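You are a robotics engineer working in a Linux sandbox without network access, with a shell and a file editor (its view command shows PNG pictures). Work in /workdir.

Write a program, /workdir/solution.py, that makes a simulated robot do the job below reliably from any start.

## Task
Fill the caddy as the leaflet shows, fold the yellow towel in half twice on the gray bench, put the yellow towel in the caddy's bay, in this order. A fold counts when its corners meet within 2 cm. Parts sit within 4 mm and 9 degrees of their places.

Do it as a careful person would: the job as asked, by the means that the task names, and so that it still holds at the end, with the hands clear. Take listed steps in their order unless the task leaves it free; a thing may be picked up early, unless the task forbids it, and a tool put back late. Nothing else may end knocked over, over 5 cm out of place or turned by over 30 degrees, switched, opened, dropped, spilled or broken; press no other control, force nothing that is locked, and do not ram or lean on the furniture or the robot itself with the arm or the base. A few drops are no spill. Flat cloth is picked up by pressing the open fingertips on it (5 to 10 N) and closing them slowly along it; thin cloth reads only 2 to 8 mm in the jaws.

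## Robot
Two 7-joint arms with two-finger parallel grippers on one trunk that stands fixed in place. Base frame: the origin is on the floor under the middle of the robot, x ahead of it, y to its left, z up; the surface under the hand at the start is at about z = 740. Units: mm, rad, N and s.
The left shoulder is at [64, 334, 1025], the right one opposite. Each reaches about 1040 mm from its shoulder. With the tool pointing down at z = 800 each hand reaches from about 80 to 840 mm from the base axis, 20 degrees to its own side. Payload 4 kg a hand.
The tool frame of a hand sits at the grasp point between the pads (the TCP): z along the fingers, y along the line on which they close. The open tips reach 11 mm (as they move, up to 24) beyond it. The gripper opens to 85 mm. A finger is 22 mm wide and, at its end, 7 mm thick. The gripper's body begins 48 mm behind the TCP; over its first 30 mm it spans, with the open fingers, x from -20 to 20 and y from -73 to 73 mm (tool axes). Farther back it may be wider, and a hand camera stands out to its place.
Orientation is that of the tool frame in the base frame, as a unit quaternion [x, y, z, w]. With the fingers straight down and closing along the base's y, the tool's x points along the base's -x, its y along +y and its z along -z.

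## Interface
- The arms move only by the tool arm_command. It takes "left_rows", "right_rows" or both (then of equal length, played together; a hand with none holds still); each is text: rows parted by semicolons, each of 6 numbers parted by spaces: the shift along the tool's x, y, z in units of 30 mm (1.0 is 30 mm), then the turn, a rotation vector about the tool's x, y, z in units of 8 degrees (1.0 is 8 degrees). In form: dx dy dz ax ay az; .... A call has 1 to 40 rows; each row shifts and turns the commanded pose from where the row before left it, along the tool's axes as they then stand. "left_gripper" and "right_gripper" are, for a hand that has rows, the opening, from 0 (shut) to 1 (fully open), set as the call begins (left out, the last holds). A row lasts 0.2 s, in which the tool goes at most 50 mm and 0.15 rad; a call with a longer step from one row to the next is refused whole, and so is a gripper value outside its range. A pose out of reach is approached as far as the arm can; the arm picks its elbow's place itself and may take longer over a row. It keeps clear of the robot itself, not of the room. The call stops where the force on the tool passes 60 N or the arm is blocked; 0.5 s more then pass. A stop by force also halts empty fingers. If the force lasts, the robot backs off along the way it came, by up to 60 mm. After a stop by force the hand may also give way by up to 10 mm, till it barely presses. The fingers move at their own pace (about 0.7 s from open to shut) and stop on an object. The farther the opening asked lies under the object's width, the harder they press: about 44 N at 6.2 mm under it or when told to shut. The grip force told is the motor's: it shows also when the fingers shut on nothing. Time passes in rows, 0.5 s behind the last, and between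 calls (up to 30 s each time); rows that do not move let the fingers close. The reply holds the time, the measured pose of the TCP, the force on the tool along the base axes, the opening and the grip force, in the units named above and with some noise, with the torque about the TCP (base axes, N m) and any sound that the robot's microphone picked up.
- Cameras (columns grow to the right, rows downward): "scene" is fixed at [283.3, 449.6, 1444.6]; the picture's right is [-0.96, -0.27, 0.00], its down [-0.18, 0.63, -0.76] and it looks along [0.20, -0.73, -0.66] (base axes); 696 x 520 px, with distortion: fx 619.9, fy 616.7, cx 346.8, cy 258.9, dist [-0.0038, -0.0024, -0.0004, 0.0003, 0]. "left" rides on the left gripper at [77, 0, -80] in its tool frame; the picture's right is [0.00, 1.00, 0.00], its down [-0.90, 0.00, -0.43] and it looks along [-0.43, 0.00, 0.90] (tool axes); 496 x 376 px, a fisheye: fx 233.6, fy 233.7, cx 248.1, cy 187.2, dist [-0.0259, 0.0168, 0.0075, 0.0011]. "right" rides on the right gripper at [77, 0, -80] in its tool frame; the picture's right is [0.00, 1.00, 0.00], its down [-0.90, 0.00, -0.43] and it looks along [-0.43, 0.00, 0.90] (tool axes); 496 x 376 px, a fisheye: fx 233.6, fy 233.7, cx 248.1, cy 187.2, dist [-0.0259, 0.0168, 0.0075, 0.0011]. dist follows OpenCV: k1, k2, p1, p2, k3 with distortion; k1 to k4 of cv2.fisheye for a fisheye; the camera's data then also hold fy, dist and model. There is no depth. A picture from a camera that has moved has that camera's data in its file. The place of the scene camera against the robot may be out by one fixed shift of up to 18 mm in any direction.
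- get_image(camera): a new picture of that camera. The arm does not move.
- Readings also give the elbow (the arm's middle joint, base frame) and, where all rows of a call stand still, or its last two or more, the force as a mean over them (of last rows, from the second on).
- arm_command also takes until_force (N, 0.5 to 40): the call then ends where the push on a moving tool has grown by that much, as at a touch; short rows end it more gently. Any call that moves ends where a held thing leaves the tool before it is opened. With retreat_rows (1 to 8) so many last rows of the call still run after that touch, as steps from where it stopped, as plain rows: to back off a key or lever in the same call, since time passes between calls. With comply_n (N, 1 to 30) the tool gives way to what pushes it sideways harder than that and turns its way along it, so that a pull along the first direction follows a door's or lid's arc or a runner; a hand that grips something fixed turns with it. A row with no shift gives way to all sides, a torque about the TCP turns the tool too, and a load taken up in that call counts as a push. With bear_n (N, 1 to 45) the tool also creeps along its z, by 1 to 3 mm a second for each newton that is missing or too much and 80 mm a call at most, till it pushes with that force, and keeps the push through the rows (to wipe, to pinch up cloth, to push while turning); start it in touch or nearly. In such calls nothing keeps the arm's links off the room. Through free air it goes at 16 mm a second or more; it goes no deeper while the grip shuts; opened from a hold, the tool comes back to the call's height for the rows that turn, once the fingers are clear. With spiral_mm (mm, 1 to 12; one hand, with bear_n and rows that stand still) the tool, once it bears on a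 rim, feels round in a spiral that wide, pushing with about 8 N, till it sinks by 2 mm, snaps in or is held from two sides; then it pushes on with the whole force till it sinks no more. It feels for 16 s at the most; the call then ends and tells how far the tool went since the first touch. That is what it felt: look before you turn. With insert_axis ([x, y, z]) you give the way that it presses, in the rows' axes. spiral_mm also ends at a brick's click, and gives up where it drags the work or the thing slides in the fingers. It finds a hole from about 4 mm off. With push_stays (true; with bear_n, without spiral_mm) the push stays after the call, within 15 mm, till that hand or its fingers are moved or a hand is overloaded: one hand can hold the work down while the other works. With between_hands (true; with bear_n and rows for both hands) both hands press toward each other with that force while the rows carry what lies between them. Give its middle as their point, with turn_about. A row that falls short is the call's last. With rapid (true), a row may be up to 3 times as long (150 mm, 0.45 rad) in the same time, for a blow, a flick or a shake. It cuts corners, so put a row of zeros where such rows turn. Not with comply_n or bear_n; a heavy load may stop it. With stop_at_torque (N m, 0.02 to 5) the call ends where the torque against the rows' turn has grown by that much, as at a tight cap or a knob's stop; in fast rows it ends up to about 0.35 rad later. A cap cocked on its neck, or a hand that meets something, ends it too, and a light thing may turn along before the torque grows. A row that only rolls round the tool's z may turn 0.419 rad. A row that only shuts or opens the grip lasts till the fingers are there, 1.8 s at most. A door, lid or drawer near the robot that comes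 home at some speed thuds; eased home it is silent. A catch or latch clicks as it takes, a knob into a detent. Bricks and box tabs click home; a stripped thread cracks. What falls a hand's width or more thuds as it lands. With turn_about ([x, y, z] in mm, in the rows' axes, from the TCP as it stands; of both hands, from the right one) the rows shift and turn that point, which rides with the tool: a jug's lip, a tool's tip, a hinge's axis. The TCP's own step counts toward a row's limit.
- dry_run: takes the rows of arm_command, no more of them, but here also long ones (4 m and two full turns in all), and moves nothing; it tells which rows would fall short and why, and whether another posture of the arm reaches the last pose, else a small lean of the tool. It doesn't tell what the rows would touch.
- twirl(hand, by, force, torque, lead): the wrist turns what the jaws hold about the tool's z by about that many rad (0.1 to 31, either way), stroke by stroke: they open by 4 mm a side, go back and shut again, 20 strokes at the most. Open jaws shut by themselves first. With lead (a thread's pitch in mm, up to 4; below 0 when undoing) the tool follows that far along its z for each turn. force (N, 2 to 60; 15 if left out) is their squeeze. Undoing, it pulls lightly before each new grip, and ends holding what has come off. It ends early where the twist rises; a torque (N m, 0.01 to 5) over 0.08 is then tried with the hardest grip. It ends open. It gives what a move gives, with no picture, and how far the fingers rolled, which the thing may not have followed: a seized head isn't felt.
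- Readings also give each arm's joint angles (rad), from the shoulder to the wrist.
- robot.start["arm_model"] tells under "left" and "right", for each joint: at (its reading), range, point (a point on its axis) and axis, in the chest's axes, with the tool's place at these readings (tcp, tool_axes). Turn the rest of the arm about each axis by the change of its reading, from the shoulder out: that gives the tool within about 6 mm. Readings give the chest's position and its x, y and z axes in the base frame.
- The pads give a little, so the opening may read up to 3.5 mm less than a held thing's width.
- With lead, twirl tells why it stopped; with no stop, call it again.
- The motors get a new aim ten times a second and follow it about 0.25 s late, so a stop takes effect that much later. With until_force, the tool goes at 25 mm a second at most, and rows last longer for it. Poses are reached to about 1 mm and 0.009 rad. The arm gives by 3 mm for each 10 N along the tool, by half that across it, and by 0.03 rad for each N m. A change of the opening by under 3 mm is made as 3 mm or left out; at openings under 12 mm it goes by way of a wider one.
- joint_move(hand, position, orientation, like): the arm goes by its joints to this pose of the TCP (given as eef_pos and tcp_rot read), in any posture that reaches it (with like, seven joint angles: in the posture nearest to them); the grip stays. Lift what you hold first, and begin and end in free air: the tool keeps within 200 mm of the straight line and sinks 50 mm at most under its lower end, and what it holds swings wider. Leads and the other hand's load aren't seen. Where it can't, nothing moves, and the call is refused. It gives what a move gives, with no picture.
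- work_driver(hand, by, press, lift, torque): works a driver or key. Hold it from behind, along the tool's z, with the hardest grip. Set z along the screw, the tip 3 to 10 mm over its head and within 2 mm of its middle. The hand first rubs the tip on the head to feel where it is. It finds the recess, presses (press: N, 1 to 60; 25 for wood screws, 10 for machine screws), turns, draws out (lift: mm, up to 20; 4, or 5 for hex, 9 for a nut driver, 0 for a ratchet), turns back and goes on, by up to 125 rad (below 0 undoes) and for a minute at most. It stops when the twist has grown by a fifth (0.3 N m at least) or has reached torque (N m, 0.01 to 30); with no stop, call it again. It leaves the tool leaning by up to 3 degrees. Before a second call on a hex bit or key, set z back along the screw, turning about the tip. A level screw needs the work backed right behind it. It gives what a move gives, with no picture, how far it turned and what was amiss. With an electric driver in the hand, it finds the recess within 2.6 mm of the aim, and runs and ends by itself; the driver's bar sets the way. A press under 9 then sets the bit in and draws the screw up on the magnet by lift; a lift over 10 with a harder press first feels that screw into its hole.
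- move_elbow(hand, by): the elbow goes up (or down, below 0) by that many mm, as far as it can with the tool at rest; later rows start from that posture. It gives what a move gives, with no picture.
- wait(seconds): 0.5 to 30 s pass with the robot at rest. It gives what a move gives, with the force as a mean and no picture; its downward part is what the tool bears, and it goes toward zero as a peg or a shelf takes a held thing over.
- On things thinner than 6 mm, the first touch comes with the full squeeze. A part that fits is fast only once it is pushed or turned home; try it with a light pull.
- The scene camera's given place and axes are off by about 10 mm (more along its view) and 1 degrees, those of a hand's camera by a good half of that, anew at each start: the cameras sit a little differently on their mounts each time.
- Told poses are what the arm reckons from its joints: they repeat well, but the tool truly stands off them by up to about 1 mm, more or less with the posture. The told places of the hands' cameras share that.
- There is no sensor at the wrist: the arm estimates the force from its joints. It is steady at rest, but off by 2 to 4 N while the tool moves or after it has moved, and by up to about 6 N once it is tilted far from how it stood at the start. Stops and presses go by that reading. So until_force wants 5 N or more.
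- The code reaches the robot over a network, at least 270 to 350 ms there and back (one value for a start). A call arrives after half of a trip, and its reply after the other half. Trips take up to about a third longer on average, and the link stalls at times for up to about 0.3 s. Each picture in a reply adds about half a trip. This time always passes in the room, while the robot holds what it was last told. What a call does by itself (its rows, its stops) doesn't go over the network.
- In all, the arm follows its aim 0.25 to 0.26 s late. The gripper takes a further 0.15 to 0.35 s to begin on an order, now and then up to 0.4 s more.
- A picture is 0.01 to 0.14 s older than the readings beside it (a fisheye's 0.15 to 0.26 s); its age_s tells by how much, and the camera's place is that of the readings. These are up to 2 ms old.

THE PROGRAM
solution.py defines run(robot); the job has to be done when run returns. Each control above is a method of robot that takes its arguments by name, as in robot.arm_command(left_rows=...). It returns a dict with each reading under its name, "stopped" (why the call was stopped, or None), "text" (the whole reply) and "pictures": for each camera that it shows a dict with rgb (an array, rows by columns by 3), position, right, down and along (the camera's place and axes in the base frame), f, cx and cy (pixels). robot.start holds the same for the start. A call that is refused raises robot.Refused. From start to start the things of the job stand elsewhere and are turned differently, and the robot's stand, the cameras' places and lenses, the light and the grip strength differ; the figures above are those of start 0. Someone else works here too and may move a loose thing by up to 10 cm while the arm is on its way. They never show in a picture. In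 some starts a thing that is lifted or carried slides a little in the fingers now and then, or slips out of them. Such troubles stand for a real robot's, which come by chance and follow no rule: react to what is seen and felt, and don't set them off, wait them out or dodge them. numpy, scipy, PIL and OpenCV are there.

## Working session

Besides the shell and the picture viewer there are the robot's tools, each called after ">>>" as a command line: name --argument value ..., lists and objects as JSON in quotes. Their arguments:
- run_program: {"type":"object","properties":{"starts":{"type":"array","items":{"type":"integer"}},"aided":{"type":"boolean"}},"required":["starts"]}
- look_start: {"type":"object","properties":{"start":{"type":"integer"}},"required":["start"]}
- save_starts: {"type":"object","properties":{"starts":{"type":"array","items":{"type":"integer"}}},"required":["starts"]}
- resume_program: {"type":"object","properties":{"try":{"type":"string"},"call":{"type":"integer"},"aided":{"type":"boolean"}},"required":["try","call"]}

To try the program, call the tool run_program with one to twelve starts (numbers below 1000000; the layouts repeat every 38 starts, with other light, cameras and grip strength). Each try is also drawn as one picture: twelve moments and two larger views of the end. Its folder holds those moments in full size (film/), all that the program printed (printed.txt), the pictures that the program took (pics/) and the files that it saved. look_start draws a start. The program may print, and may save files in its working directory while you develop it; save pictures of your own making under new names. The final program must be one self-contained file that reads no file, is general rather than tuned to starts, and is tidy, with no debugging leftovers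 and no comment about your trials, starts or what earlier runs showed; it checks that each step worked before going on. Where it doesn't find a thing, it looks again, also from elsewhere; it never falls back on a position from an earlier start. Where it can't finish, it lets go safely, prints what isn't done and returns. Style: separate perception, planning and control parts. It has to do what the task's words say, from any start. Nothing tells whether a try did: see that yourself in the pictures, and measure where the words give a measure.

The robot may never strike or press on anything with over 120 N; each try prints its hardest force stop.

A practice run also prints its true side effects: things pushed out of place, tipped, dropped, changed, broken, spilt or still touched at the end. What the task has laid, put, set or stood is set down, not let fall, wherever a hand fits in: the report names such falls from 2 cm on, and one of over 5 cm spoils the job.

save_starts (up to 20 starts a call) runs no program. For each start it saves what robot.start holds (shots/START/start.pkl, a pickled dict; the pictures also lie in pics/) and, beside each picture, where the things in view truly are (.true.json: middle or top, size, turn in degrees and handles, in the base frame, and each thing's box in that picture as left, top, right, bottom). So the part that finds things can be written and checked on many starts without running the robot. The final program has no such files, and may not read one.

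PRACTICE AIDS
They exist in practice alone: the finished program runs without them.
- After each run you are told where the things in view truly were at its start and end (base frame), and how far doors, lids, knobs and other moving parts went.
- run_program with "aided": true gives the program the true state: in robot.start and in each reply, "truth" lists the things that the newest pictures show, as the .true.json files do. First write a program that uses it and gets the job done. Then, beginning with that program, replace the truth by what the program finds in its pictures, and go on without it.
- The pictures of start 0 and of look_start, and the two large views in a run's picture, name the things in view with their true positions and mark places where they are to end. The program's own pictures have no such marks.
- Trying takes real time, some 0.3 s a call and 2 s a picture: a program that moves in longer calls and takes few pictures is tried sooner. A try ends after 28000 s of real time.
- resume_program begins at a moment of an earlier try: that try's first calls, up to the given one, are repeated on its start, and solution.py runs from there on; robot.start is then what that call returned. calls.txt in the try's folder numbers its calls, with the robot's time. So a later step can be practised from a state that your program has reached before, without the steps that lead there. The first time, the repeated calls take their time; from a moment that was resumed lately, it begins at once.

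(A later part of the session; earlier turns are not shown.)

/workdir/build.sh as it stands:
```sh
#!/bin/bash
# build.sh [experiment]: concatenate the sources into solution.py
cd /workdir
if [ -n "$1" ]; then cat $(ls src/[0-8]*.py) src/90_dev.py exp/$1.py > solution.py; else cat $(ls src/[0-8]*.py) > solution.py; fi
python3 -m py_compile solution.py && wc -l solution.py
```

```bash
cd /workdir; cat src/26_scene.py src/30_kin.py src/32_room.py
```

```text
# ============================================================================
# Perception: what is known about the things on the bench
# ============================================================================

LIKELY = 0.4  # least likeness at which a part counts as seen


def least_likeness(part):
    """Bamboo hardly stands out from the wood that it is expected on."""
    return LIKELY - 0.1 * (part.mark == "bamboo")


class Scene:
    """The places of the furniture, the parts and the towel, kept up to date from views."""

    def __init__(self, bench, caddy, board, leaflet):
        self.bench, self.caddy, self.board, self.leaflet = bench, caddy, board, leaflet
        self.parts = {}
        self.towel = np.zeros((0, 3))

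    def hole(self, part):
        return self.caddy @ Pose([*part.hole[:2], FLOOR_Z - BENCH_Z])

    def stand(self, part):
        return self.board @ Pose([*part.stand, BOARD_Z - BENCH_Z])

    def on_bench(self, points, margin=0.0):
        x0, x1, y0, y1 = self.bench
        x, y = points[..., 0], points[..., 1]
        return (x > x0 + margin) & (x < x1 - margin) & (y > y0 + margin) & (y < y1 - margin)

    def levels(self, point):
        """Heights of the flat tops on which a thing at this point may rest."""
        in_caddy, on_board = self.caddy.local(point)[:2], self.board.local(point)[:2]
        if (np.abs(in_caddy) < CADDY_HALF).all():
            return [INSERT_Z] if in_caddy[0] < INSERT_END else [FLOOR_Z]
        return [BENCH_Z, BOARD_Z] if (np.abs(on_board) < np.add(BOARD_HALF, 5)).all() else [BENCH_Z]

    def is_seated(self, part):
        if part not in self.parts:
            return False
        pose, hole = self.parts[part].pose, self.hole(part)
        if part.is_reversible and tilt_of(pose) > 90:
            pose = reversed_pose(part, pose)
        turn = abs(wrap(pose.yaw - hole.yaw, 360 / part.turns)) if part.turns else 0.0
        return distance(pose.p, hole.p) < 4.5 and max(tilt_of(pose), turn) < 9

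    def furniture(self):
        """Convex shapes of everything but the parts, the towel and the bench."""
        x, y = CADDY_HALF
        caddy = [(-x, x, -y, y, FLOOR_Z), (-x, INSERT_END, -y, y, INSERT_Z), (-x, WALL - x, -y, y, RIM_Z),
                 (x - WALL, x, -y, y, RIM_Z), (-x, x, -y, WALL - y, RIM_Z), (-x, x, y - WALL, y, RIM_Z)]
        x, y = BOARD_HALF
        board = [(-x, x, -y, y, BOARD_Z), (*RACK, RACK_Z), (*BRUSH_BLOCK, RACK_Z)]
        return [frame.apply(box_corners(*box[:4], 0, box[4] - BENCH_Z))
                for frame, boxes in ((self.caddy, caddy), (self.board, board)) for box in boxes] + self.leaflet_steps()

    def leaflet_steps(self):
        x, y = np.add(LEAFLET_HALF, 10)
        return [self.leaflet.apply(box_corners(x * (2 * s - 1), x, -y, y, 0, (s + 0.06) * LEAFLET_HEIGHT))
                for s in np.arange(0, 1, 0.06)]

    def part_shapes(self, without=None):
        return [shape for part, found in self.parts.items() if part is not without for shape in part.shapes(found.pose)]

    def lookalikes(self, view, colour):
        """Mask of where a view has other things in this colour: the leaflet, wood, holes and the floor."""
        shapes = self.leaflet_steps()
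        if colour == "bamboo":
            furniture = self.furniture()
            shapes += [furniture[1], *furniture[6:9]]
        if colour in ("black", "brown"):
            shapes += [self.caddy.apply(box_corners(x - a, x + a, y - b, y + b, 20, 21))
                       for x, y, a, b in (part.hole for part in KIT)]
            return view.cover(shapes) | ~self.on_bench(view.ground, 4)
        return view.cover(shapes, 5)

    def sights(self, part, views, near=None):
        """The views' sights of a part. Other parts hide it; with `near`, only those in front of that point."""
        sights = []
        for view in views:
            shapes = self.part_shapes(without=part)
            if near is not None:
                depth = distance(near, view.camera.p) + 10
                shapes = [shape for shape in shapes if distance(shape.mean(axis=0), view.camera.p) < depth]
            sights.append(Sight(view, part, view.cover(shapes, 3), partial(self.lookalikes, view)))
        return sights

    def confirm(self, part, views, allowance=0.0):
        """Renew a part's place if the views show it about where it was."""
        old = self.parts[part]
        sights = self.sights(part, views, old.pose.apply(part.middle))
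        ways = ON_A_LEVEL if old.level else 0.4 * ANY_WAY
        options = [track(sights, old.pose, 0.3 * ways, old.floor, FINE), track(sights, old.pose, ways, old.floor)]
        scores = [likeness(sights, pose, old.floor) - 0.02 * min(distance(pose.p, old.pose.p), 4) for pose in options]
        if max(scores) < least_likeness(part) - allowance:
            return False
        self.parts[part] = replace(old, pose=options[int(np.argmax(scores))], likeness=max(scores))
        return True

    def confirm_in_hole(self, part, views):
        """Note a part as standing in its hole, leaning as the views show, if they show it there."""
        hole = self.hole(part)
        sights = self.sights(part, views, hole.apply(part.middle))
        ways = np.vstack([0.05 * ON_A_LEVEL, turning_ways(part, hole, hole.p + 7 * UP, 0.05 * np.eye(3)[:2])])
        pose = track(sights, hole, ways, INSERT_Z, (5, 4, 3) + FINE)
        self.parts[part] = Finding(pose, likeness(sights, pose, INSERT_Z), False, INSERT_Z)
        return self.parts[part].likeness > least_likeness(part) and self.is_seated(part)

    def confirm_caddy(self, view, held=(), guess=None):
        """Renew the caddy's place from a view, past the shapes of a held thing; False if it isn't there."""
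        seated = [part for part in KIT if self.is_seated(part)]
        empty = [part for part in KIT if part not in seated]
        hidden = view.cover(self.part_shapes() + list(held), 7)
        if guess is not None:
            caddy = track_caddy(view, guess, empty, view.cover(held, 7), (9.0, 6.0, 4.0, 2.5, 1.75))
        else:
            caddy = track_caddy(view, self.caddy, empty, hidden) if view.camera.p[2] > INSERT_Z + 70 else self.caddy
        if caddy is None:
            return False
        for part in seated:
            self.parts[part].pose = caddy @ self.caddy.inverse() @ self.parts[part].pose
        self.caddy = caddy
        return True

    def held_pose(self, part, view, expected):
        """The pose of a held part in the tool frame: as expected, unless the view shows that it has slid.

        A blade is seen edge on, which tells too little.
        """
        if part.is_blade:
            return expected
        tool = view.tool
        pose, sights = tool @ expected, self.sights(part, [view], tool.p)
        pads = tool.apply(vec(0, 0, 12))
        turns = np.array([0.12 * tool.R[:, 1]] + [0.08 * pose.R[:, 2]] * (part.turns == 4))
        ways = np.vstack([np.c_[4 * tool.R.T[[0, 2]], np.zeros((2, 3))], turning_ways(part, pose, pads, turns)])
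        best, score = pose, likeness(sights, pose) + 0.15
        for turn in (0, -0.3, 0.3):
            seen = track(sights, pose.turned(rot_vector(turn * tool.R[:, 1]), pads), ways)
            drift = np.abs(view.project(seen.apply(part.vertices)) - view.project(pose.apply(part.vertices))).max()
            if drift > 2.5 and likeness(sights, seen) > max(score, LIKELY):
                best, score = seen, likeness(sights, seen)
        return tool.inverse() @ best

    def seek(self, part, views, around=None, radius=0.0):
        """Search the views for a part, anywhere or round a point, and note its place if it is there."""
        self.parts.pop(part, None)
        x0, _, y0, _ = self.bench
        grid = Grid(x0 - 10, x0 + 640, y0, y0 + 1100, 3.0)
        allowed = np.abs(self.leaflet.local(grid.points(BENCH_Z))[..., :2]) > LEAFLET_HALF
        allowed = allowed.any(axis=-1)
        if around is not None:
            allowed &= np.hypot(grid.x - around[0], grid.y - around[1]) < radius
        found = search(self.sights(part, views), grid, allowed, self.levels)
        if found is not None and found.likeness > LIKELY:
            self.parts[part] = found
        return part in self.parts

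    def check_stands(self, views):
        """Note which parts stand in the drying board, and set the board's place by the plainest of them."""
        for part in KIT:
            if part.stand and part not in self.parts:
                self.parts[part] = Finding(self.stand(part), 0.0, True, RACK_Z)
                if not self.confirm(part, views, 0.05):
                    del self.parts[part]
                elif part.mark != "bamboo":
                    self.board = self.board.shifted(self.parts[part].pose.p - self.stand(part).p)


# ============================================================================
# Planning: the arm's reach
# ============================================================================

class Reach:
    """Closed-form kinematics of one arm (shoulder, elbow and wrist as points)."""

    def __init__(self, model, chest):
        points = np.array(model["point"], float) + chest
        self.limit = np.array(model["range"], float)[:, 1]
        self.shoulder = at_height(points[0], points[1][2])
        self.upper = distance(points[3], points[1])
        self.fore = distance(points[5], points[3])
        self.hand = distance(np.add(model["tcp"], chest), points[5])
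        mirror = np.sign(model["axis"][0][2])
        self.sign = vec(mirror, 1, -mirror, 1, -mirror, 1, -mirror)

    def joints(self, p, R, swivel=0.0):
        """Joint angles for tool poses (n, 3) and (n, 3, 3), and the wrist's span."""
        to_wrist = p - self.hand * R[:, :, 2] - self.shoulder
        span = np.linalg.norm(to_wrist, axis=1)
        along = to_wrist / span[:, None]
        d = np.clip(span, self.upper - self.fore + 1, self.upper + self.fore - 0.1)
        rise = np.arccos((self.upper ** 2 + d ** 2 - self.fore ** 2) / (2 * self.upper * d))[:, None]
        above = unit(UP - along * along[:, 2:])
        out = np.cos(swivel) * above + np.sin(swivel) * np.cross(along, above)
        upper = np.cos(rise) * along + np.sin(rise) * out
        fore = unit(along * d[:, None] - self.upper * upper)
        hinge = unit(np.cross(upper, fore))
        wrist = np.stack([np.cross(hinge, fore), hinge, fore], axis=1) @ R
        ahead = np.where(np.sum(upper[:, :2] * along[:, :2], axis=1) < 0, -1.0, 1.0)
        base = np.arctan2(ahead * upper[:, 1], ahead * upper[:, 0])
        side = np.stack([-np.sin(base), np.cos(base), 0 * base], axis=1)
        twist = np.arctan2(np.sum(np.cross(side, hinge) * upper, axis=1), np.sum(side * hinge, axis=1))
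        q = np.stack([base, ahead * np.arccos(upper[:, 2]), twist,
                      np.arccos(np.clip(np.sum(upper * fore, axis=1), -1, 1)),
                      np.arctan2(wrist[:, 1, 2], wrist[:, 0, 2]), np.arccos(np.clip(wrist[:, 2, 2], -1, 1)),
                      np.arctan2(-wrist[:, 2, 1], wrist[:, 2, 0])], axis=1)
        return q * self.sign, span

    def slack(self, q, span):
        """How far postures are from the arm's limits, in rad (100 mm of span count as 1)."""
        room = self.limit - np.abs(q)
        room[:, [4, 6]] -= 0.25
        return np.minimum(room.min(axis=1), (self.upper + self.fore - 6 - span) / 100)

    def flipped(self, q):
        """The same tool poses with the wrist bent the other way."""
        other = q * vec(1, 1, 1, 1, 1, -1, 1)
        other[:, [4, 6]] = wrap(other[:, [4, 6]] + np.pi, 2 * np.pi)
        return other

    def posture(self, poses):
        """The least twisted posture for each pose, and its slack."""
        q, span = self.joints(*stacked(poses))
        q = np.where(np.abs(q[:, 4:5]) > 1.9, self.flipped(q), q)
        return q, self.slack(q, span)

    def ease(self, poses):
        return float(self.posture(poses)[1].min())

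    def follow(self, poses, now):
        """Least slack along a dense path that begins at joint angles `now`, and its last posture."""
        q, span = self.joints(*stacked(poses))
        last = np.array(now, float)
        for i, options in enumerate(np.stack([q, self.flipped(q)], axis=1)):
            options[:, [4, 6]] = last[[4, 6]] + wrap(options[:, [4, 6]] - last[[4, 6]], 2 * np.pi)
            last = q[i] = options[np.argmin(np.abs(options - last)[:, 4:].sum(axis=1))]
        slack = self.slack(q, span)
        return float(slack[min(len(slack) - 1, 3):].min()), last

    def way(self, start, goals, now, step=48.0):
        """A dense path through poses that rolls the wrist the way it has room for, and its least slack."""
        path, least = [], np.inf
        for goal in goals:
            legs = [between(start, goal, rows_needed(start, goal, step, way), way) for way in (False, True)]
            outcomes = [self.follow(leg, now) for leg in legs]
            way = int(outcomes[0][0] < 0.05 and outcomes[1][0] > outcomes[0][0] + 0.1)
            path += legs[way] + [goal]
            start, now, least = goal, outcomes[way][1], min(least, outcomes[way][0])
        return path, least


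def stacked(poses):
    return np.array([pose.p for pose in poses]), np.array([pose.R for pose in poses])


def between(start, end, count, long_way=False):
    """Poses after `start` up to `end`: a straight line, a swing of the fingers and a roll about them."""
    swing, roll = swing_and_roll(start, end, long_way)
    return [Pose(start.p + (end.p - start.p) * s, rot_vector(swing * s) @ start.R @ rot_z(roll * s))
            for s in np.arange(1, count + 1) / count]


def swing_and_roll(start, end, long_way=False):
    swing = swing_between(start.R[:, 2], end.R[:, 2])
    roll = bearing(((rot_vector(swing) @ start.R).T @ end.R)[:, 0])
    return swing, roll - np.copysign(360.0, roll) if long_way else roll


def rows_needed(start, end, step, long_way=False, turn=0.14):
    swing, roll = swing_and_roll(start, end, long_way)
    angle = np.hypot(np.linalg.norm(swing), np.radians(roll))
    return max(1, int(np.ceil(max(distance(start.p, end.p) / step, angle / turn))))


# ============================================================================
# Planning: room for the hand
# ============================================================================

def box_surface(box, spacing):
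    axes = [np.linspace(low, high, int(np.ceil((high - low) / spacing)) + 1) for low, high in np.reshape(box, (3, 2))]
    points = np.stack(np.meshgrid(*axes, indexing="ij"), axis=-1)
    shell = np.ones(points.shape[:3], bool)
    shell[1:-1, 1:-1, 1:-1] = False
    return points[shell]


@lru_cache(maxsize=None)
def hand_points(opening):
    """Points on the fingers and on the rest of the hand, in the tool frame."""
    boxes = hand_boxes(opening)
    return (np.vstack([box_surface(box, 6) for box in boxes[:4]]),
            np.vstack([box_surface(box, 12) for box in boxes[4:]]))


class Relief:
    """The heights of all things on the bench, widened by several margins. What stays above it is free."""

    MARGINS = (1.0, 4.0, 8.0, 14.0)

    def __init__(self, scene, without=None, towel=True, extra=()):
        self.grid = Grid(0, 1300, -1200, 800, 2.0)
        top = np.full(self.grid.x.shape, BENCH_Z, np.float32)
        shapes = [*scene.furniture(), *scene.part_shapes(without), *extra]
        for shape in sorted(shapes, key=lambda shape: shape[:, 2].max()):
            fill_hull(top, ((shape[:, :2] - self.grid.origin) / 2)[:, ::-1], float(shape[:, 2].max()))
        if towel:
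            cloth = np.zeros_like(top)
            cloth[self.cells(scene.towel)] = scene.towel[:, 2]
            top = np.maximum(top, cv2.dilate(cloth, np.ones((3, 3))))
        walls = (self.grid.x > scene.bench[1] - 15) | (self.grid.y < scene.bench[2] + 15)
        self.tops = [np.where(walls, WALL_TOP, cv2.dilate(top, disc(margin / 2))) for margin in self.MARGINS]

    def cells(self, points):
        index = np.clip(np.round((points[..., :2] - self.grid.origin) / 2), 0, np.subtract(self.grid.x.shape, 1))
        return tuple(np.moveaxis(index.astype(int), -1, 0))

    def rise(self, poses, points):
        """For each margin and pose: how far points that ride on the pose must go up to be free."""
        p, R = stacked(poses)
        placed = points @ R.transpose(0, 2, 1) + p[:, None]
        cells = self.cells(placed)
        return np.array([(top[cells] - placed[..., 2]).max(axis=1) for top in self.tops])

    def free_spots(self, scene, count=7):
        """Points of flat, bare tops with room round them, the handiest first."""
        inner = scene.on_bench(self.grid.points(BENCH_Z), 15)
        room = sum(2 * cv2.distanceTransform(np.uint8(inner & (self.tops[0] == level)), cv2.DIST_L2, 3)
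                   for level in (BENCH_Z, BOARD_Z, FLOOR_Z))
        away = np.hypot(self.grid.x - HANDY_PLACE[0], self.grid.y - HANDY_PLACE[1])
        score = np.where(room > 45, np.minimum(room, 85) - 0.2 * away, -np.inf)
        for _ in range(count):
            cell = np.unravel_index(score.argmax(), score.shape)
            yield self.grid.place(*cell, self.tops[0][cell])
            score[np.hypot(self.grid.x - self.grid.x[cell], self.grid.y - self.grid.y[cell]) < 100] = -np.inf


def leg_over(reach, relief, start, goal, now, points):
    """Poses up, across and down to a goal that keep points of the tool frame over everything."""
    height = min(start.p[2], goal.p[2])
    for _ in range(3):
        stops = [pose.at_height(max(pose.p[2], height)) for pose in (start, goal)]
        across = [stops[0]] + reach.way(stops[0], stops[1:], now, 20.0)[0]
        lifts = relief.rise(across, points)[-1] + 12
        if lifts.max() < 1:
            return [stop for stop, end in zip(stops, (start, goal)) if stop.p[2] > end.p[2] + 1] + [goal]
        height = max(pose.p[2] + lift for pose, lift in zip(across, lifts) if lift > 0)
    return None


def route(reach, relief, start, goal, now, opening, load=None):
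    """A dense path to a goal that keeps the hand and its load over everything, or None if the arm has none."""
    points = np.vstack([*hand_points(round(opening)), *([] if load is None else [load])])
    middle = between(start, goal, 2)[0]
    inward = unit(at_height(reach.shoulder - middle.p, 0))
    neutral = hand_down(bearing(middle.R[:, 1]) + 90)
    best = (-0.03, None)
    for via in (None, Pose(middle.p, neutral), Pose(middle.p + 110 * inward, neutral), middle.shifted(-90 * inward)):
        ends = [start, goal] if via is None else [start, via.at_height(max(via.p[2], 900)), goal]
        legs = [leg_over(reach, relief, a, b, now, points) for a, b in zip(ends, ends[1:])]
        if all(legs):
            path, slack = reach.way(start, sum(legs, []), now)
            if slack > 0.03:
                return path
            best = max(best, (slack, path), key=lambda entry: entry[0])
    return best[1]


def overhead_poses(reach, pose):
    """Poses in reach, high enough to swing the hand freely, over a pose or drawn in from it."""
    inward = unit(at_height(reach.shoulder - pose.p, 0))
    for pull in (0, 70, 140, 210, -80):
        high = pose.shifted(pull * inward).at_height(max(pose.p[2], SAFE_Z))
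        if reach.ease([high]) > 0.1:
            yield high
```

```bash
cd /workdir; cat src/40_arm.py src/42_survey.py src/44_pack.py
```

```text
# ============================================================================
# Control: the arms
# ============================================================================

class Trouble(Exception):
    """A step did not work out; the text says which and how."""


class Arm:
    """One arm, its gripper and its camera."""

    def __init__(self, rig, side):
        self.rig, self.side = rig, side
        start = rig.robot.start
        self.reach = Reach(start["arm_model"][side], np.array(start["chest position"], float))
        self.mount = np.zeros(6)
        self.aim = self.pose  # the pose that the motors were last sent to

    def _read(self, name):
        return self.rig.reading[f"{self.side}_{name}"]

    @property
    def pose(self):
        return Pose(self._read("eef_pos"), Rotation.from_quat(self._read("tcp_rot")).as_matrix())

    @property
    def joints(self):
        return np.array(self._read("joint angles"), float)

    @property
    def force(self):
        return np.array(self._read("wrist_force"), float)

    @property
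    def width(self):
        return float(self._read("width"))

    def holds(self):
        return self.width > 1.0 and self._read("finger_force") > 5

    def look(self):
        picture = self.rig.robot.get_image(camera=self.side)["pictures"][self.side]
        return View(picture, self.mount, self.pose, self.width)

    def move(self, *goals, **options):
        """Go through the poses in straight lines; tells why the motion stopped, or None."""
        return self.rig.move({self: goals}, **options)

    def shift(self, shift, **options):
        return self.move(self.aim.shifted(shift), **options)

    def hold_still(self, rows=1, opening=None, **options):
        return self.rig.play({self: [self.aim] * rows}, opening, 0, **options)

    def set_opening(self, opening):
        self.hold_still(1, opening)

    def go(self, goal, relief, opening=None, load=None):
        """Go to a pose over everything in the relief, with the points of a load in the tool frame."""
        self.raise_elbow()
        for by_joints in (False, True):
            if by_joints:
                self.move(next(overhead_poses(self.reach, self.pose), self.pose), opening=opening)
                self.regroup(next(overhead_poses(self.reach, goal), goal))
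            path = route(self.reach, relief, self.aim, goal, self.joints, max(self.width, opening or 0), load)
            if path:
                self.run(path, opening)
            if self.is_at(goal):
                return
        raise Trouble(f"the {self.side} arm cannot get to a pose")

    def raise_elbow(self):
        shoulder_angle = self.reach.posture([self.pose])[0][0, 1]
        sag = self.reach.shoulder[2] + self.reach.upper * np.cos(shoulder_angle) - self._read("elbow")[2]
        if sag > 30:
            self.rig.note(self.rig.robot.move_elbow(hand=self.side, by=float(sag)))

    def run(self, path, opening=None):
        stopped = self.rig.play({self: path}, opening)
        if stopped:
            raise Trouble(f"the {self.side} arm was stopped on its way: {stopped}")

    def look_at(self, point, camera, relief, facing=None):
        """A view of a point from about a place, or None if the arm can't get one."""
        pose = vantage(self.reach, relief, point, camera, self.joints, facing)
        if pose is None:
            return None
        self.go(pose, relief)
        return self.look()

    def is_at(self, goal, slack=9.0):
        turn = Rotation.from_matrix(self.pose.R.T @ goal.R).magnitude()
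        return distance(self.pose.p, goal.p) < slack and turn < 0.06

    def regroup(self, goal):
        """Go to a pose by the joints, ending in an untwisted posture."""
        like = self.reach.posture([goal])[0][0]
        try:
            self.rig.note(self.rig.robot.joint_move(
                hand=self.side, position=goal.p.tolist(), like=like.tolist(),
                orientation=Rotation.from_matrix(goal.R).as_quat().tolist()))
        except self.rig.robot.Refused as refusal:
            raise Trouble(f"the {self.side} arm cannot reach a pose: {refusal}")


def row_text(start, end):
    step = start.inverse() @ end
    return " ".join(f"{x:.5f}" for x in (*step.p / 30, *Rotation.from_matrix(step.R).as_rotvec(degrees=True) / 8))


class Rig:
    """The link to the robot: turns paths into rows and keeps the newest reading."""

    def __init__(self, robot):
        self.robot, self.reading = robot, robot.start
        self.left, self.right = Arm(self, "left"), Arm(self, "right")

    def other(self, arm):
        return self.left if arm is self.right else self.right

    def note(self, reading):
        """Take in a reading. An aim that its arm has not reached is given up; a near one is nudged toward it."""
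        self.reading = reading
        for arm in (self.left, self.right):
            near = arm.is_at(arm.aim, 3.0)
            arm.aim = between(arm.aim, arm.pose, 4)[0] if near else arm.pose

    def play(self, paths, opening=None, settle=1, **options):
        """Run dense paths of equal length, one pose a row; tells why the motion stopped, or None."""
        paths = {arm: path + path[-1:] * settle for arm, path in paths.items()}
        for first in range(0, len(next(iter(paths.values()))), 40):
            for arm, path in paths.items():
                poses = [path[first - 1] if first else arm.aim] + path[first:first + 40]
                options[f"{arm.side}_rows"] = ";".join(row_text(a, b) for a, b in zip(poses, poses[1:]))
                arm.aim = poses[-1]
                if opening is not None:
                    options[f"{arm.side}_gripper"] = float(np.clip(opening / FULL_OPENING, 0, 1))
            self.note(self.robot.arm_command(**options))
            if self.reading["stopped"]:
                return self.reading["stopped"]
        return None

    def move(self, goals, step=45.0, opening=None, settle=1, **options):
        """Take one or both hands through their poses, in step with each other."""
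        paths, poses = {arm: [] for arm in goals}, {arm: arm.aim for arm in goals}
        for stage in zip(*goals.values()):
            count = max(rows_needed(poses[arm], goal, step) for arm, goal in zip(goals, stage))
            for arm, goal in zip(goals, stage):
                paths[arm] += between(poses[arm], goal, count)
                poses[arm] = goal
        return self.play(paths, opening, settle, **options)


# ============================================================================
# Control: looking round
# ============================================================================

PARKED = {"left": Pose([400, 330, 1090], hand_down(-20)), "right": Pose([400, -560, 1090], hand_down(10))}
SURVEY = ((380, -650, 0), (660, -650, 15), (660, -350, 25), (380, -350, 0))
SECOND_SURVEY = ((640, -150, 30), (300, -150, 10), (300, -500, 10), (560, -480, 20))


def sweep(arm, stations):
    """Views from high over the bench, before anything is known about it."""
    views = []
    for x, y, lean in stations:
        R = hand_down(10, lean)
        goal = Pose(vec(x, y, 1130) - R @ CAMERA_AT, R)
        arm.run(arm.reach.way(arm.aim, [goal], arm.joints)[0])
        if not arm.is_at(goal):
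            arm.regroup(goal)
        views.append(arm.look())
    return views


def rise_and_park(arm):
    goals = [arm.pose.at_height(max(arm.pose.p[2], SAFE_Z)), PARKED[arm.side]]
    arm.run(arm.reach.way(arm.aim, goals, arm.joints)[0])
    if not arm.is_at(goals[-1]):
        arm.regroup(goals[-1])


def survey(rig):
    """Find the furniture, calibrate the right camera on the caddy's insert and find the parts."""
    arm, views = rig.right, []
    rise_and_park(rig.left)
    for stations in (SURVEY, SECOND_SURVEY):
        views += sweep(arm, stations)
        caddy = find_caddy(views)
        furniture = caddy and (find_board(views, caddy), find_leaflet(views, caddy))
        if furniture and all(furniture):
            break
    else:
        raise Trouble("the caddy, the drying board or the leaflet was not found")
    scene = Scene(find_bench(views), caddy, *furniture)
    calibrate_camera(arm, scene, views)
    scene.bench, scene.board = find_bench(views), find_board(views, scene.caddy) or scene.board
    scene.check_stands(views)
    for part in KIT:
        if part not in scene.parts and not scene.seek(part, views):
            comb_bench(arm, scene, part, views)
    return scene


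def calibrate_camera(arm, scene, far):
    """Find how the camera sits on its mount, and with it the caddy's exact place."""
    insert = scene.caddy.apply(vec(-95, 0, 20))
    relief = Relief(scene, extra=KIT[-1].shapes(scene.stand(KIT[-1])))
    for turn in (0, 15):
        near = []
        for facing, aside, height in ((0, 130, 290), (-80, 0, 175), (0, -50, 185), (80, 0, 175)):
            point = insert + vec(0, aside, 0)
            camera = point + height * (UP + 0.25 * heading(facing + turn))
            near.append(arm.look_at(point, camera, relief, facing + turn))
        fit = calibrate([view for view in near if view], far, scene.caddy, KIT, arm.mount)
        if fit is not None:
            arm.mount, scene.caddy = fit
            return
    raise Trouble(f"the {arm.side} camera could not be set by the caddy's insert")


def comb_bench(arm, scene, part, views=None):
    """Look over the bench place by place till a part is found."""
    x0, _, y0, _ = scene.bench
    views = [] if views is None else views
    for dx, dy in ((40, 450), (40, 220), (250, 220), (440, 220), (440, 470), (250, 450), (250, 700), (40, 700), (250, 930)):
        point = vec(x0 + dx, y0 + dy, BENCH_Z)
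        view = arm.look_at(point, point + 330 * UP, Relief(scene))
        if view is not None:
            views.append(view)
            if scene.seek(part, views[-6:]) and inspect(arm, scene, part, scene.parts[part].pose.apply(part.middle)):
                return
    raise Trouble(f"the {part.name} was not found")


def inspect(arm, scene, part, point, radius=60.0):
    """Look for a part round a point from three sides."""
    point, relief = at_height(point, BENCH_Z + 15), Relief(scene)
    height = 220 + 0.5 * radius
    offsets = [0.4 * height * heading(angle) + height * UP for angle in (180, -60, 60)]
    views = [arm.look_at(point, point + offset, relief) for offset in offsets]
    views = [view for view in views if view]
    if len(views) < 2 or not scene.seek(part, views, point, radius):
        return False
    scene.parts[part].inspected = True
    return True


def find_caddy_again(arm, scene, load):
    """Look for the caddy from high up, with the points of a load in the tool frame."""
    middle, views = scene.caddy.p, []
    for aside in (-70, 70):
        pose = vantage(arm.reach, Relief(scene), middle, middle + vec(0, aside, 380), arm.joints)
        arm.go(pose, Relief(scene), load=load)
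        views.append(arm.look())
    guess = find_caddy(views)
    if guess is None or not any(scene.confirm_caddy(view, [view.tool.apply(load)], guess) for view in views):
        raise Trouble("the caddy was not found again")


# ============================================================================
# Control: filling the caddy
# ============================================================================

HOLE_DEPTH = INSERT_Z - FLOOR_Z
# Where a part is tried if it lands on its hole's rim: along the pads, and across them.
PROBES = ((0, 0), (1.6, 0), (-1.6, 0), (0, 1.3), (0, -1.3), (3.2, 0), (-3.2, 0), (4.8, 0), (-4.8, 0))


class Packer:
    """Takes the parts to their holes, one by one."""

    def __init__(self, arm, scene):
        self.arm, self.scene = arm, scene

    def fill(self):
        for part in KIT:
            for _ in range(8):
                if self.scene.is_seated(part):
                    break
                self.advance(part)
            else:
                raise Trouble(f"the {part.name} could not be set in its hole")

    def advance(self, part):
        """Move a part once, and find out where that has left it."""
        arm, scene = self.arm, self.scene
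        found = scene.parts[part]
        if tilt_of(found.pose) > 3 and not found.inspected:
            self.find_again(part, found.pose.apply(part.middle), 60)
        plan = plan_step(arm.reach, scene, part)
        if plan is None:
            raise Trouble(f"there is no way to take hold of the {part.name}")
        try:
            held = self.pick(part, plan)
            if distance(plan.target.p, scene.hole(part).p) < 1:
                self.insert(part, plan, held)
            else:
                self.set_down(part, plan.grip, plan.target, held)
        except Trouble as trouble:
            print(f"{part.name}: {trouble}")
            last = arm.pose.p if part not in scene.parts else scene.parts[part].pose.p
            self.let_go(part)
            self.find_again(part, last, 170)

    def find_again(self, part, near, radius):
        if not inspect(self.arm, self.scene, part, near, radius):
            comb_bench(self.arm, self.scene, part)

    def let_go(self, part):
        """Open the jaws, after lowering whatever is still in them till it rests, and rise."""
        arm = self.arm
        if part not in self.scene.parts and arm.holds():
            arm.move(arm.pose.at_height(BENCH_Z), until_force=8)
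        arm.set_opening(min(arm.width + 16, FULL_OPENING))
        arm.shift(max(880 - arm.pose.p[2], 20) * UP, step=25)

    def sighted(self, part, plan, views):
        """Keep a plan on its part, which the last of the views must still show; tells the pose of the grasp."""
        before = self.scene.parts[part]
        if not self.scene.confirm(part, views[-1:]):
            raise Trouble("it is not where it was")
        if len(views) > 1:
            self.scene.parts[part] = before
            self.scene.confirm(part, views)
        plan.start = self.scene.parts[part].pose @ before.pose.inverse() @ plan.start
        return plan.start @ plan.grip.tool

    def pick(self, part, plan):
        """Grip a part and lift it off; tells its pose in the tool frame."""
        arm, grip, relief = self.arm, plan.grip, Relief(self.scene)
        above = (plan.start @ grip.tool).shifted(70 * UP)
        arm.go(beside(arm.reach, above, 70) if part.is_blade else above, relief, grip.opening)
        views = [arm.look()]
        grasp = self.sighted(part, plan, views)
        arm.move(grasp.shifted(70 * UP), grasp.shifted(55 * UP), settle=0)
        if arm.move(grasp, until_force=12):
            raise Trouble("the fingers met something")
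        grasp = self.sighted(part, plan, views + [arm.look()])
        if not arm.is_at(grasp, 1.5):
            arm.move(grasp, step=4)
        held = centred(part, arm.pose.inverse() @ plan.start, grip)
        arm.set_opening(0)
        if abs(arm.width - grip.width) > 3.5:
            raise Trouble("the jaws did not close on it")
        del self.scene.parts[part]
        arm.shift(25 * UP, step=12, settle=0)
        return held

    def carry(self, part, target, held):
        """Bring a held part over a target pose; tells a view from there and how it now sits in the fingers."""
        arm = self.arm
        arm.go((target @ held.inverse()).shifted(32 * UP), Relief(self.scene), load=held.apply(part.vertices))
        view = arm.look()
        if not arm.holds():
            raise Trouble("it slipped from the fingers")
        return view, self.scene.held_pose(part, view, held)

    def insert(self, part, plan, held):
        arm, scene = self.arm, self.scene
        target = scene.caddy.inverse() @ plan.target
        for _ in range(3):
            view, held = self.carry(part, scene.caddy @ target, held)
            if not scene.confirm_caddy(view, part.shapes(arm.pose @ held)):
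                find_caddy_again(arm, scene, held.apply(part.vertices))
            place = scene.caddy @ target @ held.inverse()
            if arm.is_at(place.shifted(32 * UP), 8):
                break
        if not self.feel_into_hole(place):
            arm.shift(25 * UP, step=12)
            grip = replace(plan.grip, tool=held.inverse())
            aside, _ = best_target(arm.reach, Relief(scene), grip, aside_targets(arm.reach, scene, part, 0), arm.joints)
            if aside is None:
                raise Trouble("it did not go into its hole")
            return self.set_down(part, grip, aside, held)
        scene.parts[part] = Finding(scene.hole(part), 0.0, False)
        if not scene.confirm_in_hole(part, self.release(plan.grip)):
            scene.parts[part].pose = scene.hole(part).shifted(10 * UP)
            raise Trouble("it does not stand in its hole")

    def feel_into_hole(self, place):
        """Lower a held part into its hole, trying round about if it lands on the rim."""
        arm = self.arm
        across = unit(at_height(place.R[:, 1], 0))
        for along, sideways in PROBES:
            bottom = place.shifted(along * np.cross(across, UP) + sideways * across)
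            arm.move(bottom.shifted((HOLE_DEPTH + 4) * UP), step=8)
            for force in (8, 14):
                arm.move(bottom.shifted(-3 * UP), until_force=force)
                short = arm.pose.p[2] - bottom.p[2]
                if not 2.5 < short < HOLE_DEPTH - 3:
                    break
            if not arm.holds():
                raise Trouble("it slipped from the fingers")
            if short < HOLE_DEPTH - 4:
                return True
            arm.shift(5 * UP, settle=0)
        return False

    def set_down(self, part, grip, target, held):
        _, held = self.carry(part, target, held)
        place = target @ held.inverse()
        self.arm.move(place.shifted(16 * UP), step=10, settle=0)
        self.arm.move(place.shifted(-8 * UP), until_force=7)
        self.scene.parts[part] = Finding(target, 0.0, True, inspected=True)
        if not self.scene.confirm(part, self.release(grip)):
            raise Trouble("it is not as it was set down")

    def release(self, grip):
        """Ease off, open the jaws and rise; tells two views of what they held."""
        arm = self.arm
        arm.move(arm.pose, settle=0)
        arm.set_opening(grip.release)
        arm.shift(85 * UP, step=20)
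        views = [arm.look()]
        arm.go(beside(arm.reach, arm.aim, 90), Relief(self.scene))
        return views + [arm.look()]
```

```bash
cd /workdir; cat src/90_dev.py exp/fill.py; ./build.sh fill
```

```text
import builtins, os, time, pickle, json
np.set_printoptions(precision=1, suppress=True, linewidth=170)
_log = open('log.txt', 'w')
def log(*a): builtins.print(*a, file=_log, flush=True)
try: START = int(os.getcwd().split('start')[-1])
except ValueError: START = -1
class Spy:
    """wraps the robot: logs calls, keeps truth"""
    def __init__(s, robot):
        s.r = robot; s.start = robot.start; s.Refused = robot.Refused; s.t0 = time.time(); s.n = 0
        s.truth = {}; s.rec = []; s.last = robot.start; s.note(robot.start)
    def note(s, r):
        for t in r.get('truth') or []: s.truth[t['name']] = t
    def __getattr__(s, name):
        f = getattr(s.r, name)
        def g(**kw):
            r = f(**kw); s.n += 1; s.note(r)
            if name == 'get_image':
                log(f"#{s.n} img {kw['camera']}")
                s.rec.append(dict(n=s.n, camera=kw['camera'], truth=r.get('truth'), reading={k: v for k, v in s.last.items() if k not in ('pictures', 'text', 'truth', 'arm_model')}))
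                pickle.dump(s.rec, open('rec.pkl', 'wb'))
            elif name != 'dry_run':
                s.last = r
                hs = [h for h in ('left', 'right') if h + '_rows' in kw or kw.get('hand') == h]
                opts = {k: (round(v, 2) if isinstance(v, float) else v) for k, v in kw.items() if 'rows' not in k and k not in ('position', 'orientation', 'like', 'hand')}
                extra = [l for l in r['text'].split('\n') if l and l.split(':')[0] not in r and not l.startswith('truth')]
                log(f"  #{s.n} {name[:5]} t{r['time']} r{time.time()-s.t0:.0f}", *[f"{h[0]}{np.array(r[h+'_eef_pos'])} F{np.array(r[h+'_wrist_force'])} w{r[h+'_width']} q{np.array(r[h+'_joint angles'])[2:]}" for h in hs], opts or '', (r['stopped'] or '')[:75], *extra)
            return r
        return g
    def at(s, name):
        t = s.truth[name]; return np.array(t.get('centre', t.get('top')), float)
def for_cam(c, R): return Pose(np.array(c, float) - R @ CAMERA_AT, R)
def wrapm(cls, name, after):
    f = getattr(cls, name)
    def g(self, *a, **k):
        r = f(self, *a, **k); after(self, r, *a, **k); return r
    setattr(cls, name, g)
def hook(spy):
    def err(part, pose):
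        t = spy.truth.get(part.name)
        return f"err{pose.apply(part.middle) - t['centre']} tilt {tilt_of(pose):.1f}/{t['tilt']}" + (f" yaw {wrap(pose.yaw - t['yaw'] - 90, 90):.1f}" if part.turns else '') if t else ''
    def found(tag):
        def after(sc, r, part, *a, **k):
            f = sc.parts.get(part); log('>', tag, part.name, r, f and f'{f.likeness:.2f} ' + err(part, f.pose))
        return after
    for n in ('confirm', 'confirm_in_hole', 'seek'): wrapm(Scene, n, found(n))
    wrapm(Scene, 'held_pose', lambda sc, r, part, view, exp: log('> held', 'slid' if distance(r.p, exp.p) > 0.01 else 'same', r.p - exp.p, f'L{likeness(sc.sights(part, [view], view.tool.p), view.tool @ r):.2f}', err(part, view.tool @ r)))
    def cad(sc, r, *a):
        t = spy.truth['green caddy']; log('> caddy', r, np.round(sc.caddy.p[:2], 2).tolist(), f'{sc.caddy.yaw:.2f}', t['centre'], t['yaw'] + 90)
    wrapm(Scene, 'confirm_caddy', cad)
    f = Packer.feel_into_hole
    def lower(self, place):
        r = f(self, place); log('> lowered', r, self.arm.pose.p - place.p); return r
    Packer.feel_into_hole = lower
    g = Packer.pick
    def pick(self, part, plan):
        fl = lambda P: f"{wrap(bearing(P.R[:,1])+90):.0f}/{np.degrees(np.arcsin(P.R[2,0])):.0f}"
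        log('>> PLAN', part.name, f'{plan.cost:.1f}', (plan.start @ plan.grip.tool).p, fl(plan.start @ plan.grip.tool), '->', (plan.target @ plan.grip.tool).p, fl(plan.target @ plan.grip.tool), plan.grip.opening)
        return g(self, part, plan)
    Packer.pick = pick
def print(*a): log('!!', *a); builtins.print(*a)
def run(robot):
    spy = Spy(robot); rig = Rig(spy); hook(spy)
    try:
        scene = survey(rig); log('> mount', rig.right.mount.round(2).tolist())
        Packer(rig.right, scene).fill()
    except Trouble as t: print('FAILED', t)
    rise_and_park(rig.right)
1988 solution.py
```

>>> run_program --starts '[11,0,26,9]' --aided true

```text
start 11: the program ran to its end; ended at 352 s after 193 calls; force stops 0; side effects: none; picture: runs/017_start11/film.png
truly, at the start (base frame, mm): green caddy middle [601.0, -213.0, 755.0], turned -93.0 degrees; bamboo rib middle [643.0, -480.0, 776.0], turned -90.0 degrees; blue rib middle [686.0, -480.0, 776.0], turned -90.0 degrees; red rib middle [600.0, -480.0, 776.0], turned -90.0 degrees; slip jar middle [349.0, -350.0, 765.0], turned -151.0 degrees; texture roller middle [519.0, -612.0, 773.0], turned -160.0 degrees; round stamp middle [597.0, -619.0, 766.0], turned -36.0 degrees; square stamp middle [494.0, -481.0, 775.0], turned 172.0 degrees; slip brush middle [410.0, -440.0, 819.0], turned -90.0 degrees; yellow towel middle [555.0, 72.0, 759.0], its own corners [[497.0, 51.0, 741.0], [473.0, 141.0, 761.0], [602.0, 75.0, 741.0], [609.0, -24.0, 741.0]], 26% lying open; gray bench top [735.0, -170.0, 740.0], turned -90.0 degrees; caddy's bay top [656.0, -215.0, 746.0], turned -93.0 degrees; drying board middle [545.0, -480.0, 754.0], turned -90.0 degrees
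truly, at the end (base frame, mm): green caddy middle [601.0, -213.0, 755.0], turned -93.0 degrees; bamboo rib middle [469.0, -152.0, 781.0], turned -93.0 degrees; blue rib middle [509.0, -156.0, 773.0], turned -93.0 degrees; red rib middle [548.0, -158.0, 773.0], turned -93.0 degrees; slip jar middle [535.0, -231.0, 771.0], turned 116.0 degrees; texture roller middle [537.0, -292.0, 779.0], turned -126.0 degrees; round stamp middle [472.0, -223.0, 772.0], turned 4.0 degrees; square stamp middle [469.0, -286.0, 772.0], turned 178.0 degrees; slip brush middle [410.0, -440.0, 819.0], turned -90.0 degrees; yellow towel middle [555.0, 72.0, 759.0], its own corners [[497.0, 51.0, 741.0], [473.0, 141.0, 761.0], [602.0, 75.0, 741.0], [609.0, -24.0, 741.0]], 26% lying open; gray bench top [735.0, -170.0, 740.0], turned -90.0 degrees; caddy's bay top [656.0, -215.0, 746.0], turned -93.0 degrees; drying board middle [545.0, -480.0, 754.0], turned -90.0 degrees
square stamp: it does not stand in its hole
FAILED the square stamp was not found

start 0: the program ran to its end; ended at 479 s after 274 calls; force stops 0; side effects: none; picture: runs/017_start0/film.png
truly, at the start (base frame, mm): green caddy middle [531.0, -200.0, 755.0], turned -89.0 degrees; bamboo rib middle [602.0, -442.0, 776.0], turned -92.0 degrees; blue rib middle [645.0, -443.0, 776.0], turned -92.0 degrees; red rib middle [559.0, -440.0, 776.0], turned -92.0 degrees; slip jar middle [326.0, -307.0, 765.0], turned -103.0 degrees; texture roller middle [591.0, -332.0, 765.0], turned 53.0 degrees; round stamp middle [414.0, -411.0, 775.0], turned -64.0 degrees; square stamp middle [420.0, -358.0, 775.0], turned -173.0 degrees; slip brush middle [371.0, -392.0, 819.0], turned -92.0 degrees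; yellow towel middle [590.0, 35.0, 759.0], its own corners [[549.0, 31.0, 741.0], [504.0, 102.0, 760.0], [660.0, 35.0, 741.0], [636.0, -60.0, 741.0]], 27% lying open; gray bench top [685.0, -120.0, 740.0], turned -90.0 degrees; caddy's bay top [586.0, -199.0, 746.0], turned -89.0 degrees; drying board middle [504.0, -437.0, 754.0], turned -92.0 degrees
truly, at the end (base frame, mm): green caddy middle [531.0, -199.0, 755.0], turned -89.0 degrees; bamboo rib middle [395.0, -150.0, 773.0], turned -89.0 degrees; blue rib middle [436.0, -149.0, 773.0], turned -89.0 degrees; red rib middle [475.0, -148.0, 773.0], turned -89.0 degrees; slip jar middle [467.0, -222.0, 771.0], turned -43.0 degrees; texture roller middle [473.0, -283.0, 779.0], turned 75.0 degrees; round stamp middle [403.0, -218.0, 772.0], turned -90.0 degrees; square stamp middle [404.0, -281.0, 772.0], turned -178.0 degrees; slip brush middle [371.0, -392.0, 819.0], turned -92.0 degrees; yellow towel middle [590.0, 35.0, 759.0], its own corners [[549.0, 31.0, 741.0], [504.0, 102.0, 760.0], [660.0, 35.0, 741.0], [636.0, -60.0, 741.0]], 27% lying open; gray bench top [685.0, -120.0, 740.0], turned -90.0 degrees; caddy's bay top [586.0, -198.0, 746.0], turned -89.0 degrees; drying board middle [504.0, -438.0, 754.0], turned -92.0 degrees
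round stamp: it is not where it was
round stamp: it is not where it was
square stamp: it is not as it was set down
square stamp: it does not stand in its hole
FAILED the square stamp was not found

start 26: the program ran to its end; ended at 260 s after 140 calls; force stops 0; side effects: none; picture: runs/017_start26/film.png
truly, at the start (base frame, mm): green caddy middle [486.0, -245.0, 755.0], turned -100.0 degrees; bamboo rib middle [583.0, -525.0, 776.0], turned -89.0 degrees; blue rib middle [626.0, -525.0, 776.0], turned -89.0 degrees; red rib middle [540.0, -526.0, 776.0], turned -89.0 degrees; slip jar middle [345.0, -688.0, 765.0], turned -81.0 degrees; texture roller middle [478.0, -640.0, 773.0], turned -114.0 degrees; round stamp middle [506.0, -720.0, 766.0], turned 131.0 degrees; square stamp middle [649.0, -384.0, 751.0], turned -172.0 degrees; slip brush middle [350.0, -489.0, 819.0], turned -89.0 degrees; yellow towel middle [494.0, -75.0, 764.0], its own corners [[465.0, -58.0, 741.0], [440.0, -6.0, 767.0], [536.0, -45.0, 742.0], [529.0, -178.0, 774.0]], 21% lying open; gray bench top [685.0, -220.0, 740.0], turned -90.0 degrees; caddy's bay top [540.0, -254.0, 746.0], turned -100.0 degrees; drying board middle [485.0, -527.0, 754.0], turned -89.0 degrees
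truly, at the end (base frame, mm): green caddy middle [486.0, -245.0, 755.0], turned -99.0 degrees; bamboo rib middle [361.0, -173.0, 773.0], turned -100.0 degrees; blue rib middle [400.0, -179.0, 773.0], turned -100.0 degrees; red rib middle [440.0, -185.0, 773.0], turned -100.0 degrees; slip jar middle [418.0, -256.0, 771.0], turned -19.0 degrees; texture roller middle [412.0, -317.0, 779.0], turned -76.0 degrees; round stamp middle [356.0, -241.0, 772.0], turned -165.0 degrees; square stamp middle [665.0, -354.0, 751.0], turned -170.0 degrees; slip brush middle [350.0, -489.0, 819.0], turned -89.0 degrees; yellow towel middle [494.0, -75.0, 764.0], its own corners [[465.0, -58.0, 741.0], [440.0, -6.0, 767.0], [536.0, -45.0, 742.0], [529.0, -178.0, 774.0]], 21% lying open; gray bench top [685.0, -220.0, 740.0], turned -90.0 degrees; caddy's bay top [540.0, -254.0, 746.0], turned -99.0 degrees; drying board middle [485.0, -527.0, 754.0], turned -89.0 degrees
square stamp: it is not where it was
FAILED there is no way to take hold of the square stamp

start 9: the program ran to its end; ended at 427 s after 229 calls; force stops 0; side effects: none; picture: runs/017_start9/film.png
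truly, at the start (base frame, mm): green caddy middle [516.0, -207.0, 755.0], turned -80.0 degrees; bamboo rib middle [606.0, -515.0, 776.0], turned -91.0 degrees; blue rib middle [649.0, -516.0, 776.0], turned -91.0 degrees; red rib middle [563.0, -515.0, 776.0], turned -91.0 degrees; slip jar middle [550.0, -646.0, 758.0], turned 4.0 degrees; texture roller middle [377.0, -394.0, 750.0], turned -3.0 degrees; round stamp middle [425.0, -748.0, 766.0], turned -22.0 degrees; square stamp middle [434.0, -556.0, 775.0], turned 45.0 degrees; slip brush middle [374.0, -471.0, 819.0], turned -91.0 degrees; yellow towel middle [600.0, -42.0, 764.0], its own corners [[554.0, -84.0, 741.0], [513.0, -1.0, 757.0], [659.0, -23.0, 741.0], [675.0, -113.0, 746.0]], 23% lying open; gray bench top [685.0, -220.0, 740.0], turned -90.0 degrees; caddy's bay top [570.0, -197.0, 746.0], turned -80.0 degrees; drying board middle [508.0, -514.0, 754.0], turned -91.0 degrees; throwing kit leaflet middle [875.0, -238.0, 873.0], turned -84.0 degrees
truly, at the end (base frame, mm): green caddy middle [516.0, -207.0, 755.0], turned -80.0 degrees; bamboo rib middle [375.0, -180.0, 773.0], turned -79.0 degrees; blue rib middle [414.0, -173.0, 773.0], turned -80.0 degrees; red rib middle [453.0, -167.0, 773.0], turned -80.0 degrees; slip jar middle [456.0, -239.0, 771.0], turned -160.0 degrees; texture roller middle [472.0, -300.0, 779.0], turned 31.0 degrees; round stamp middle [392.0, -247.0, 772.0], turned 29.0 degrees; square stamp middle [404.0, -308.0, 772.0], turned 101.0 degrees; slip brush middle [431.0, -276.0, 816.0], turned -63.0 degrees; yellow towel middle [600.0, -42.0, 764.0], its own corners [[554.0, -84.0, 741.0], [512.0, -1.0, 757.0], [659.0, -23.0, 741.0], [675.0, -113.0, 746.0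]], 23% lying open; gray bench top [685.0, -220.0, 740.0], turned -90.0 degrees; caddy's bay top [570.0, -197.0, 746.0], turned -80.0 degrees; drying board middle [507.0, -513.0, 754.0], turned -91.0 degrees
texture roller: the right arm cannot get to a pose
```

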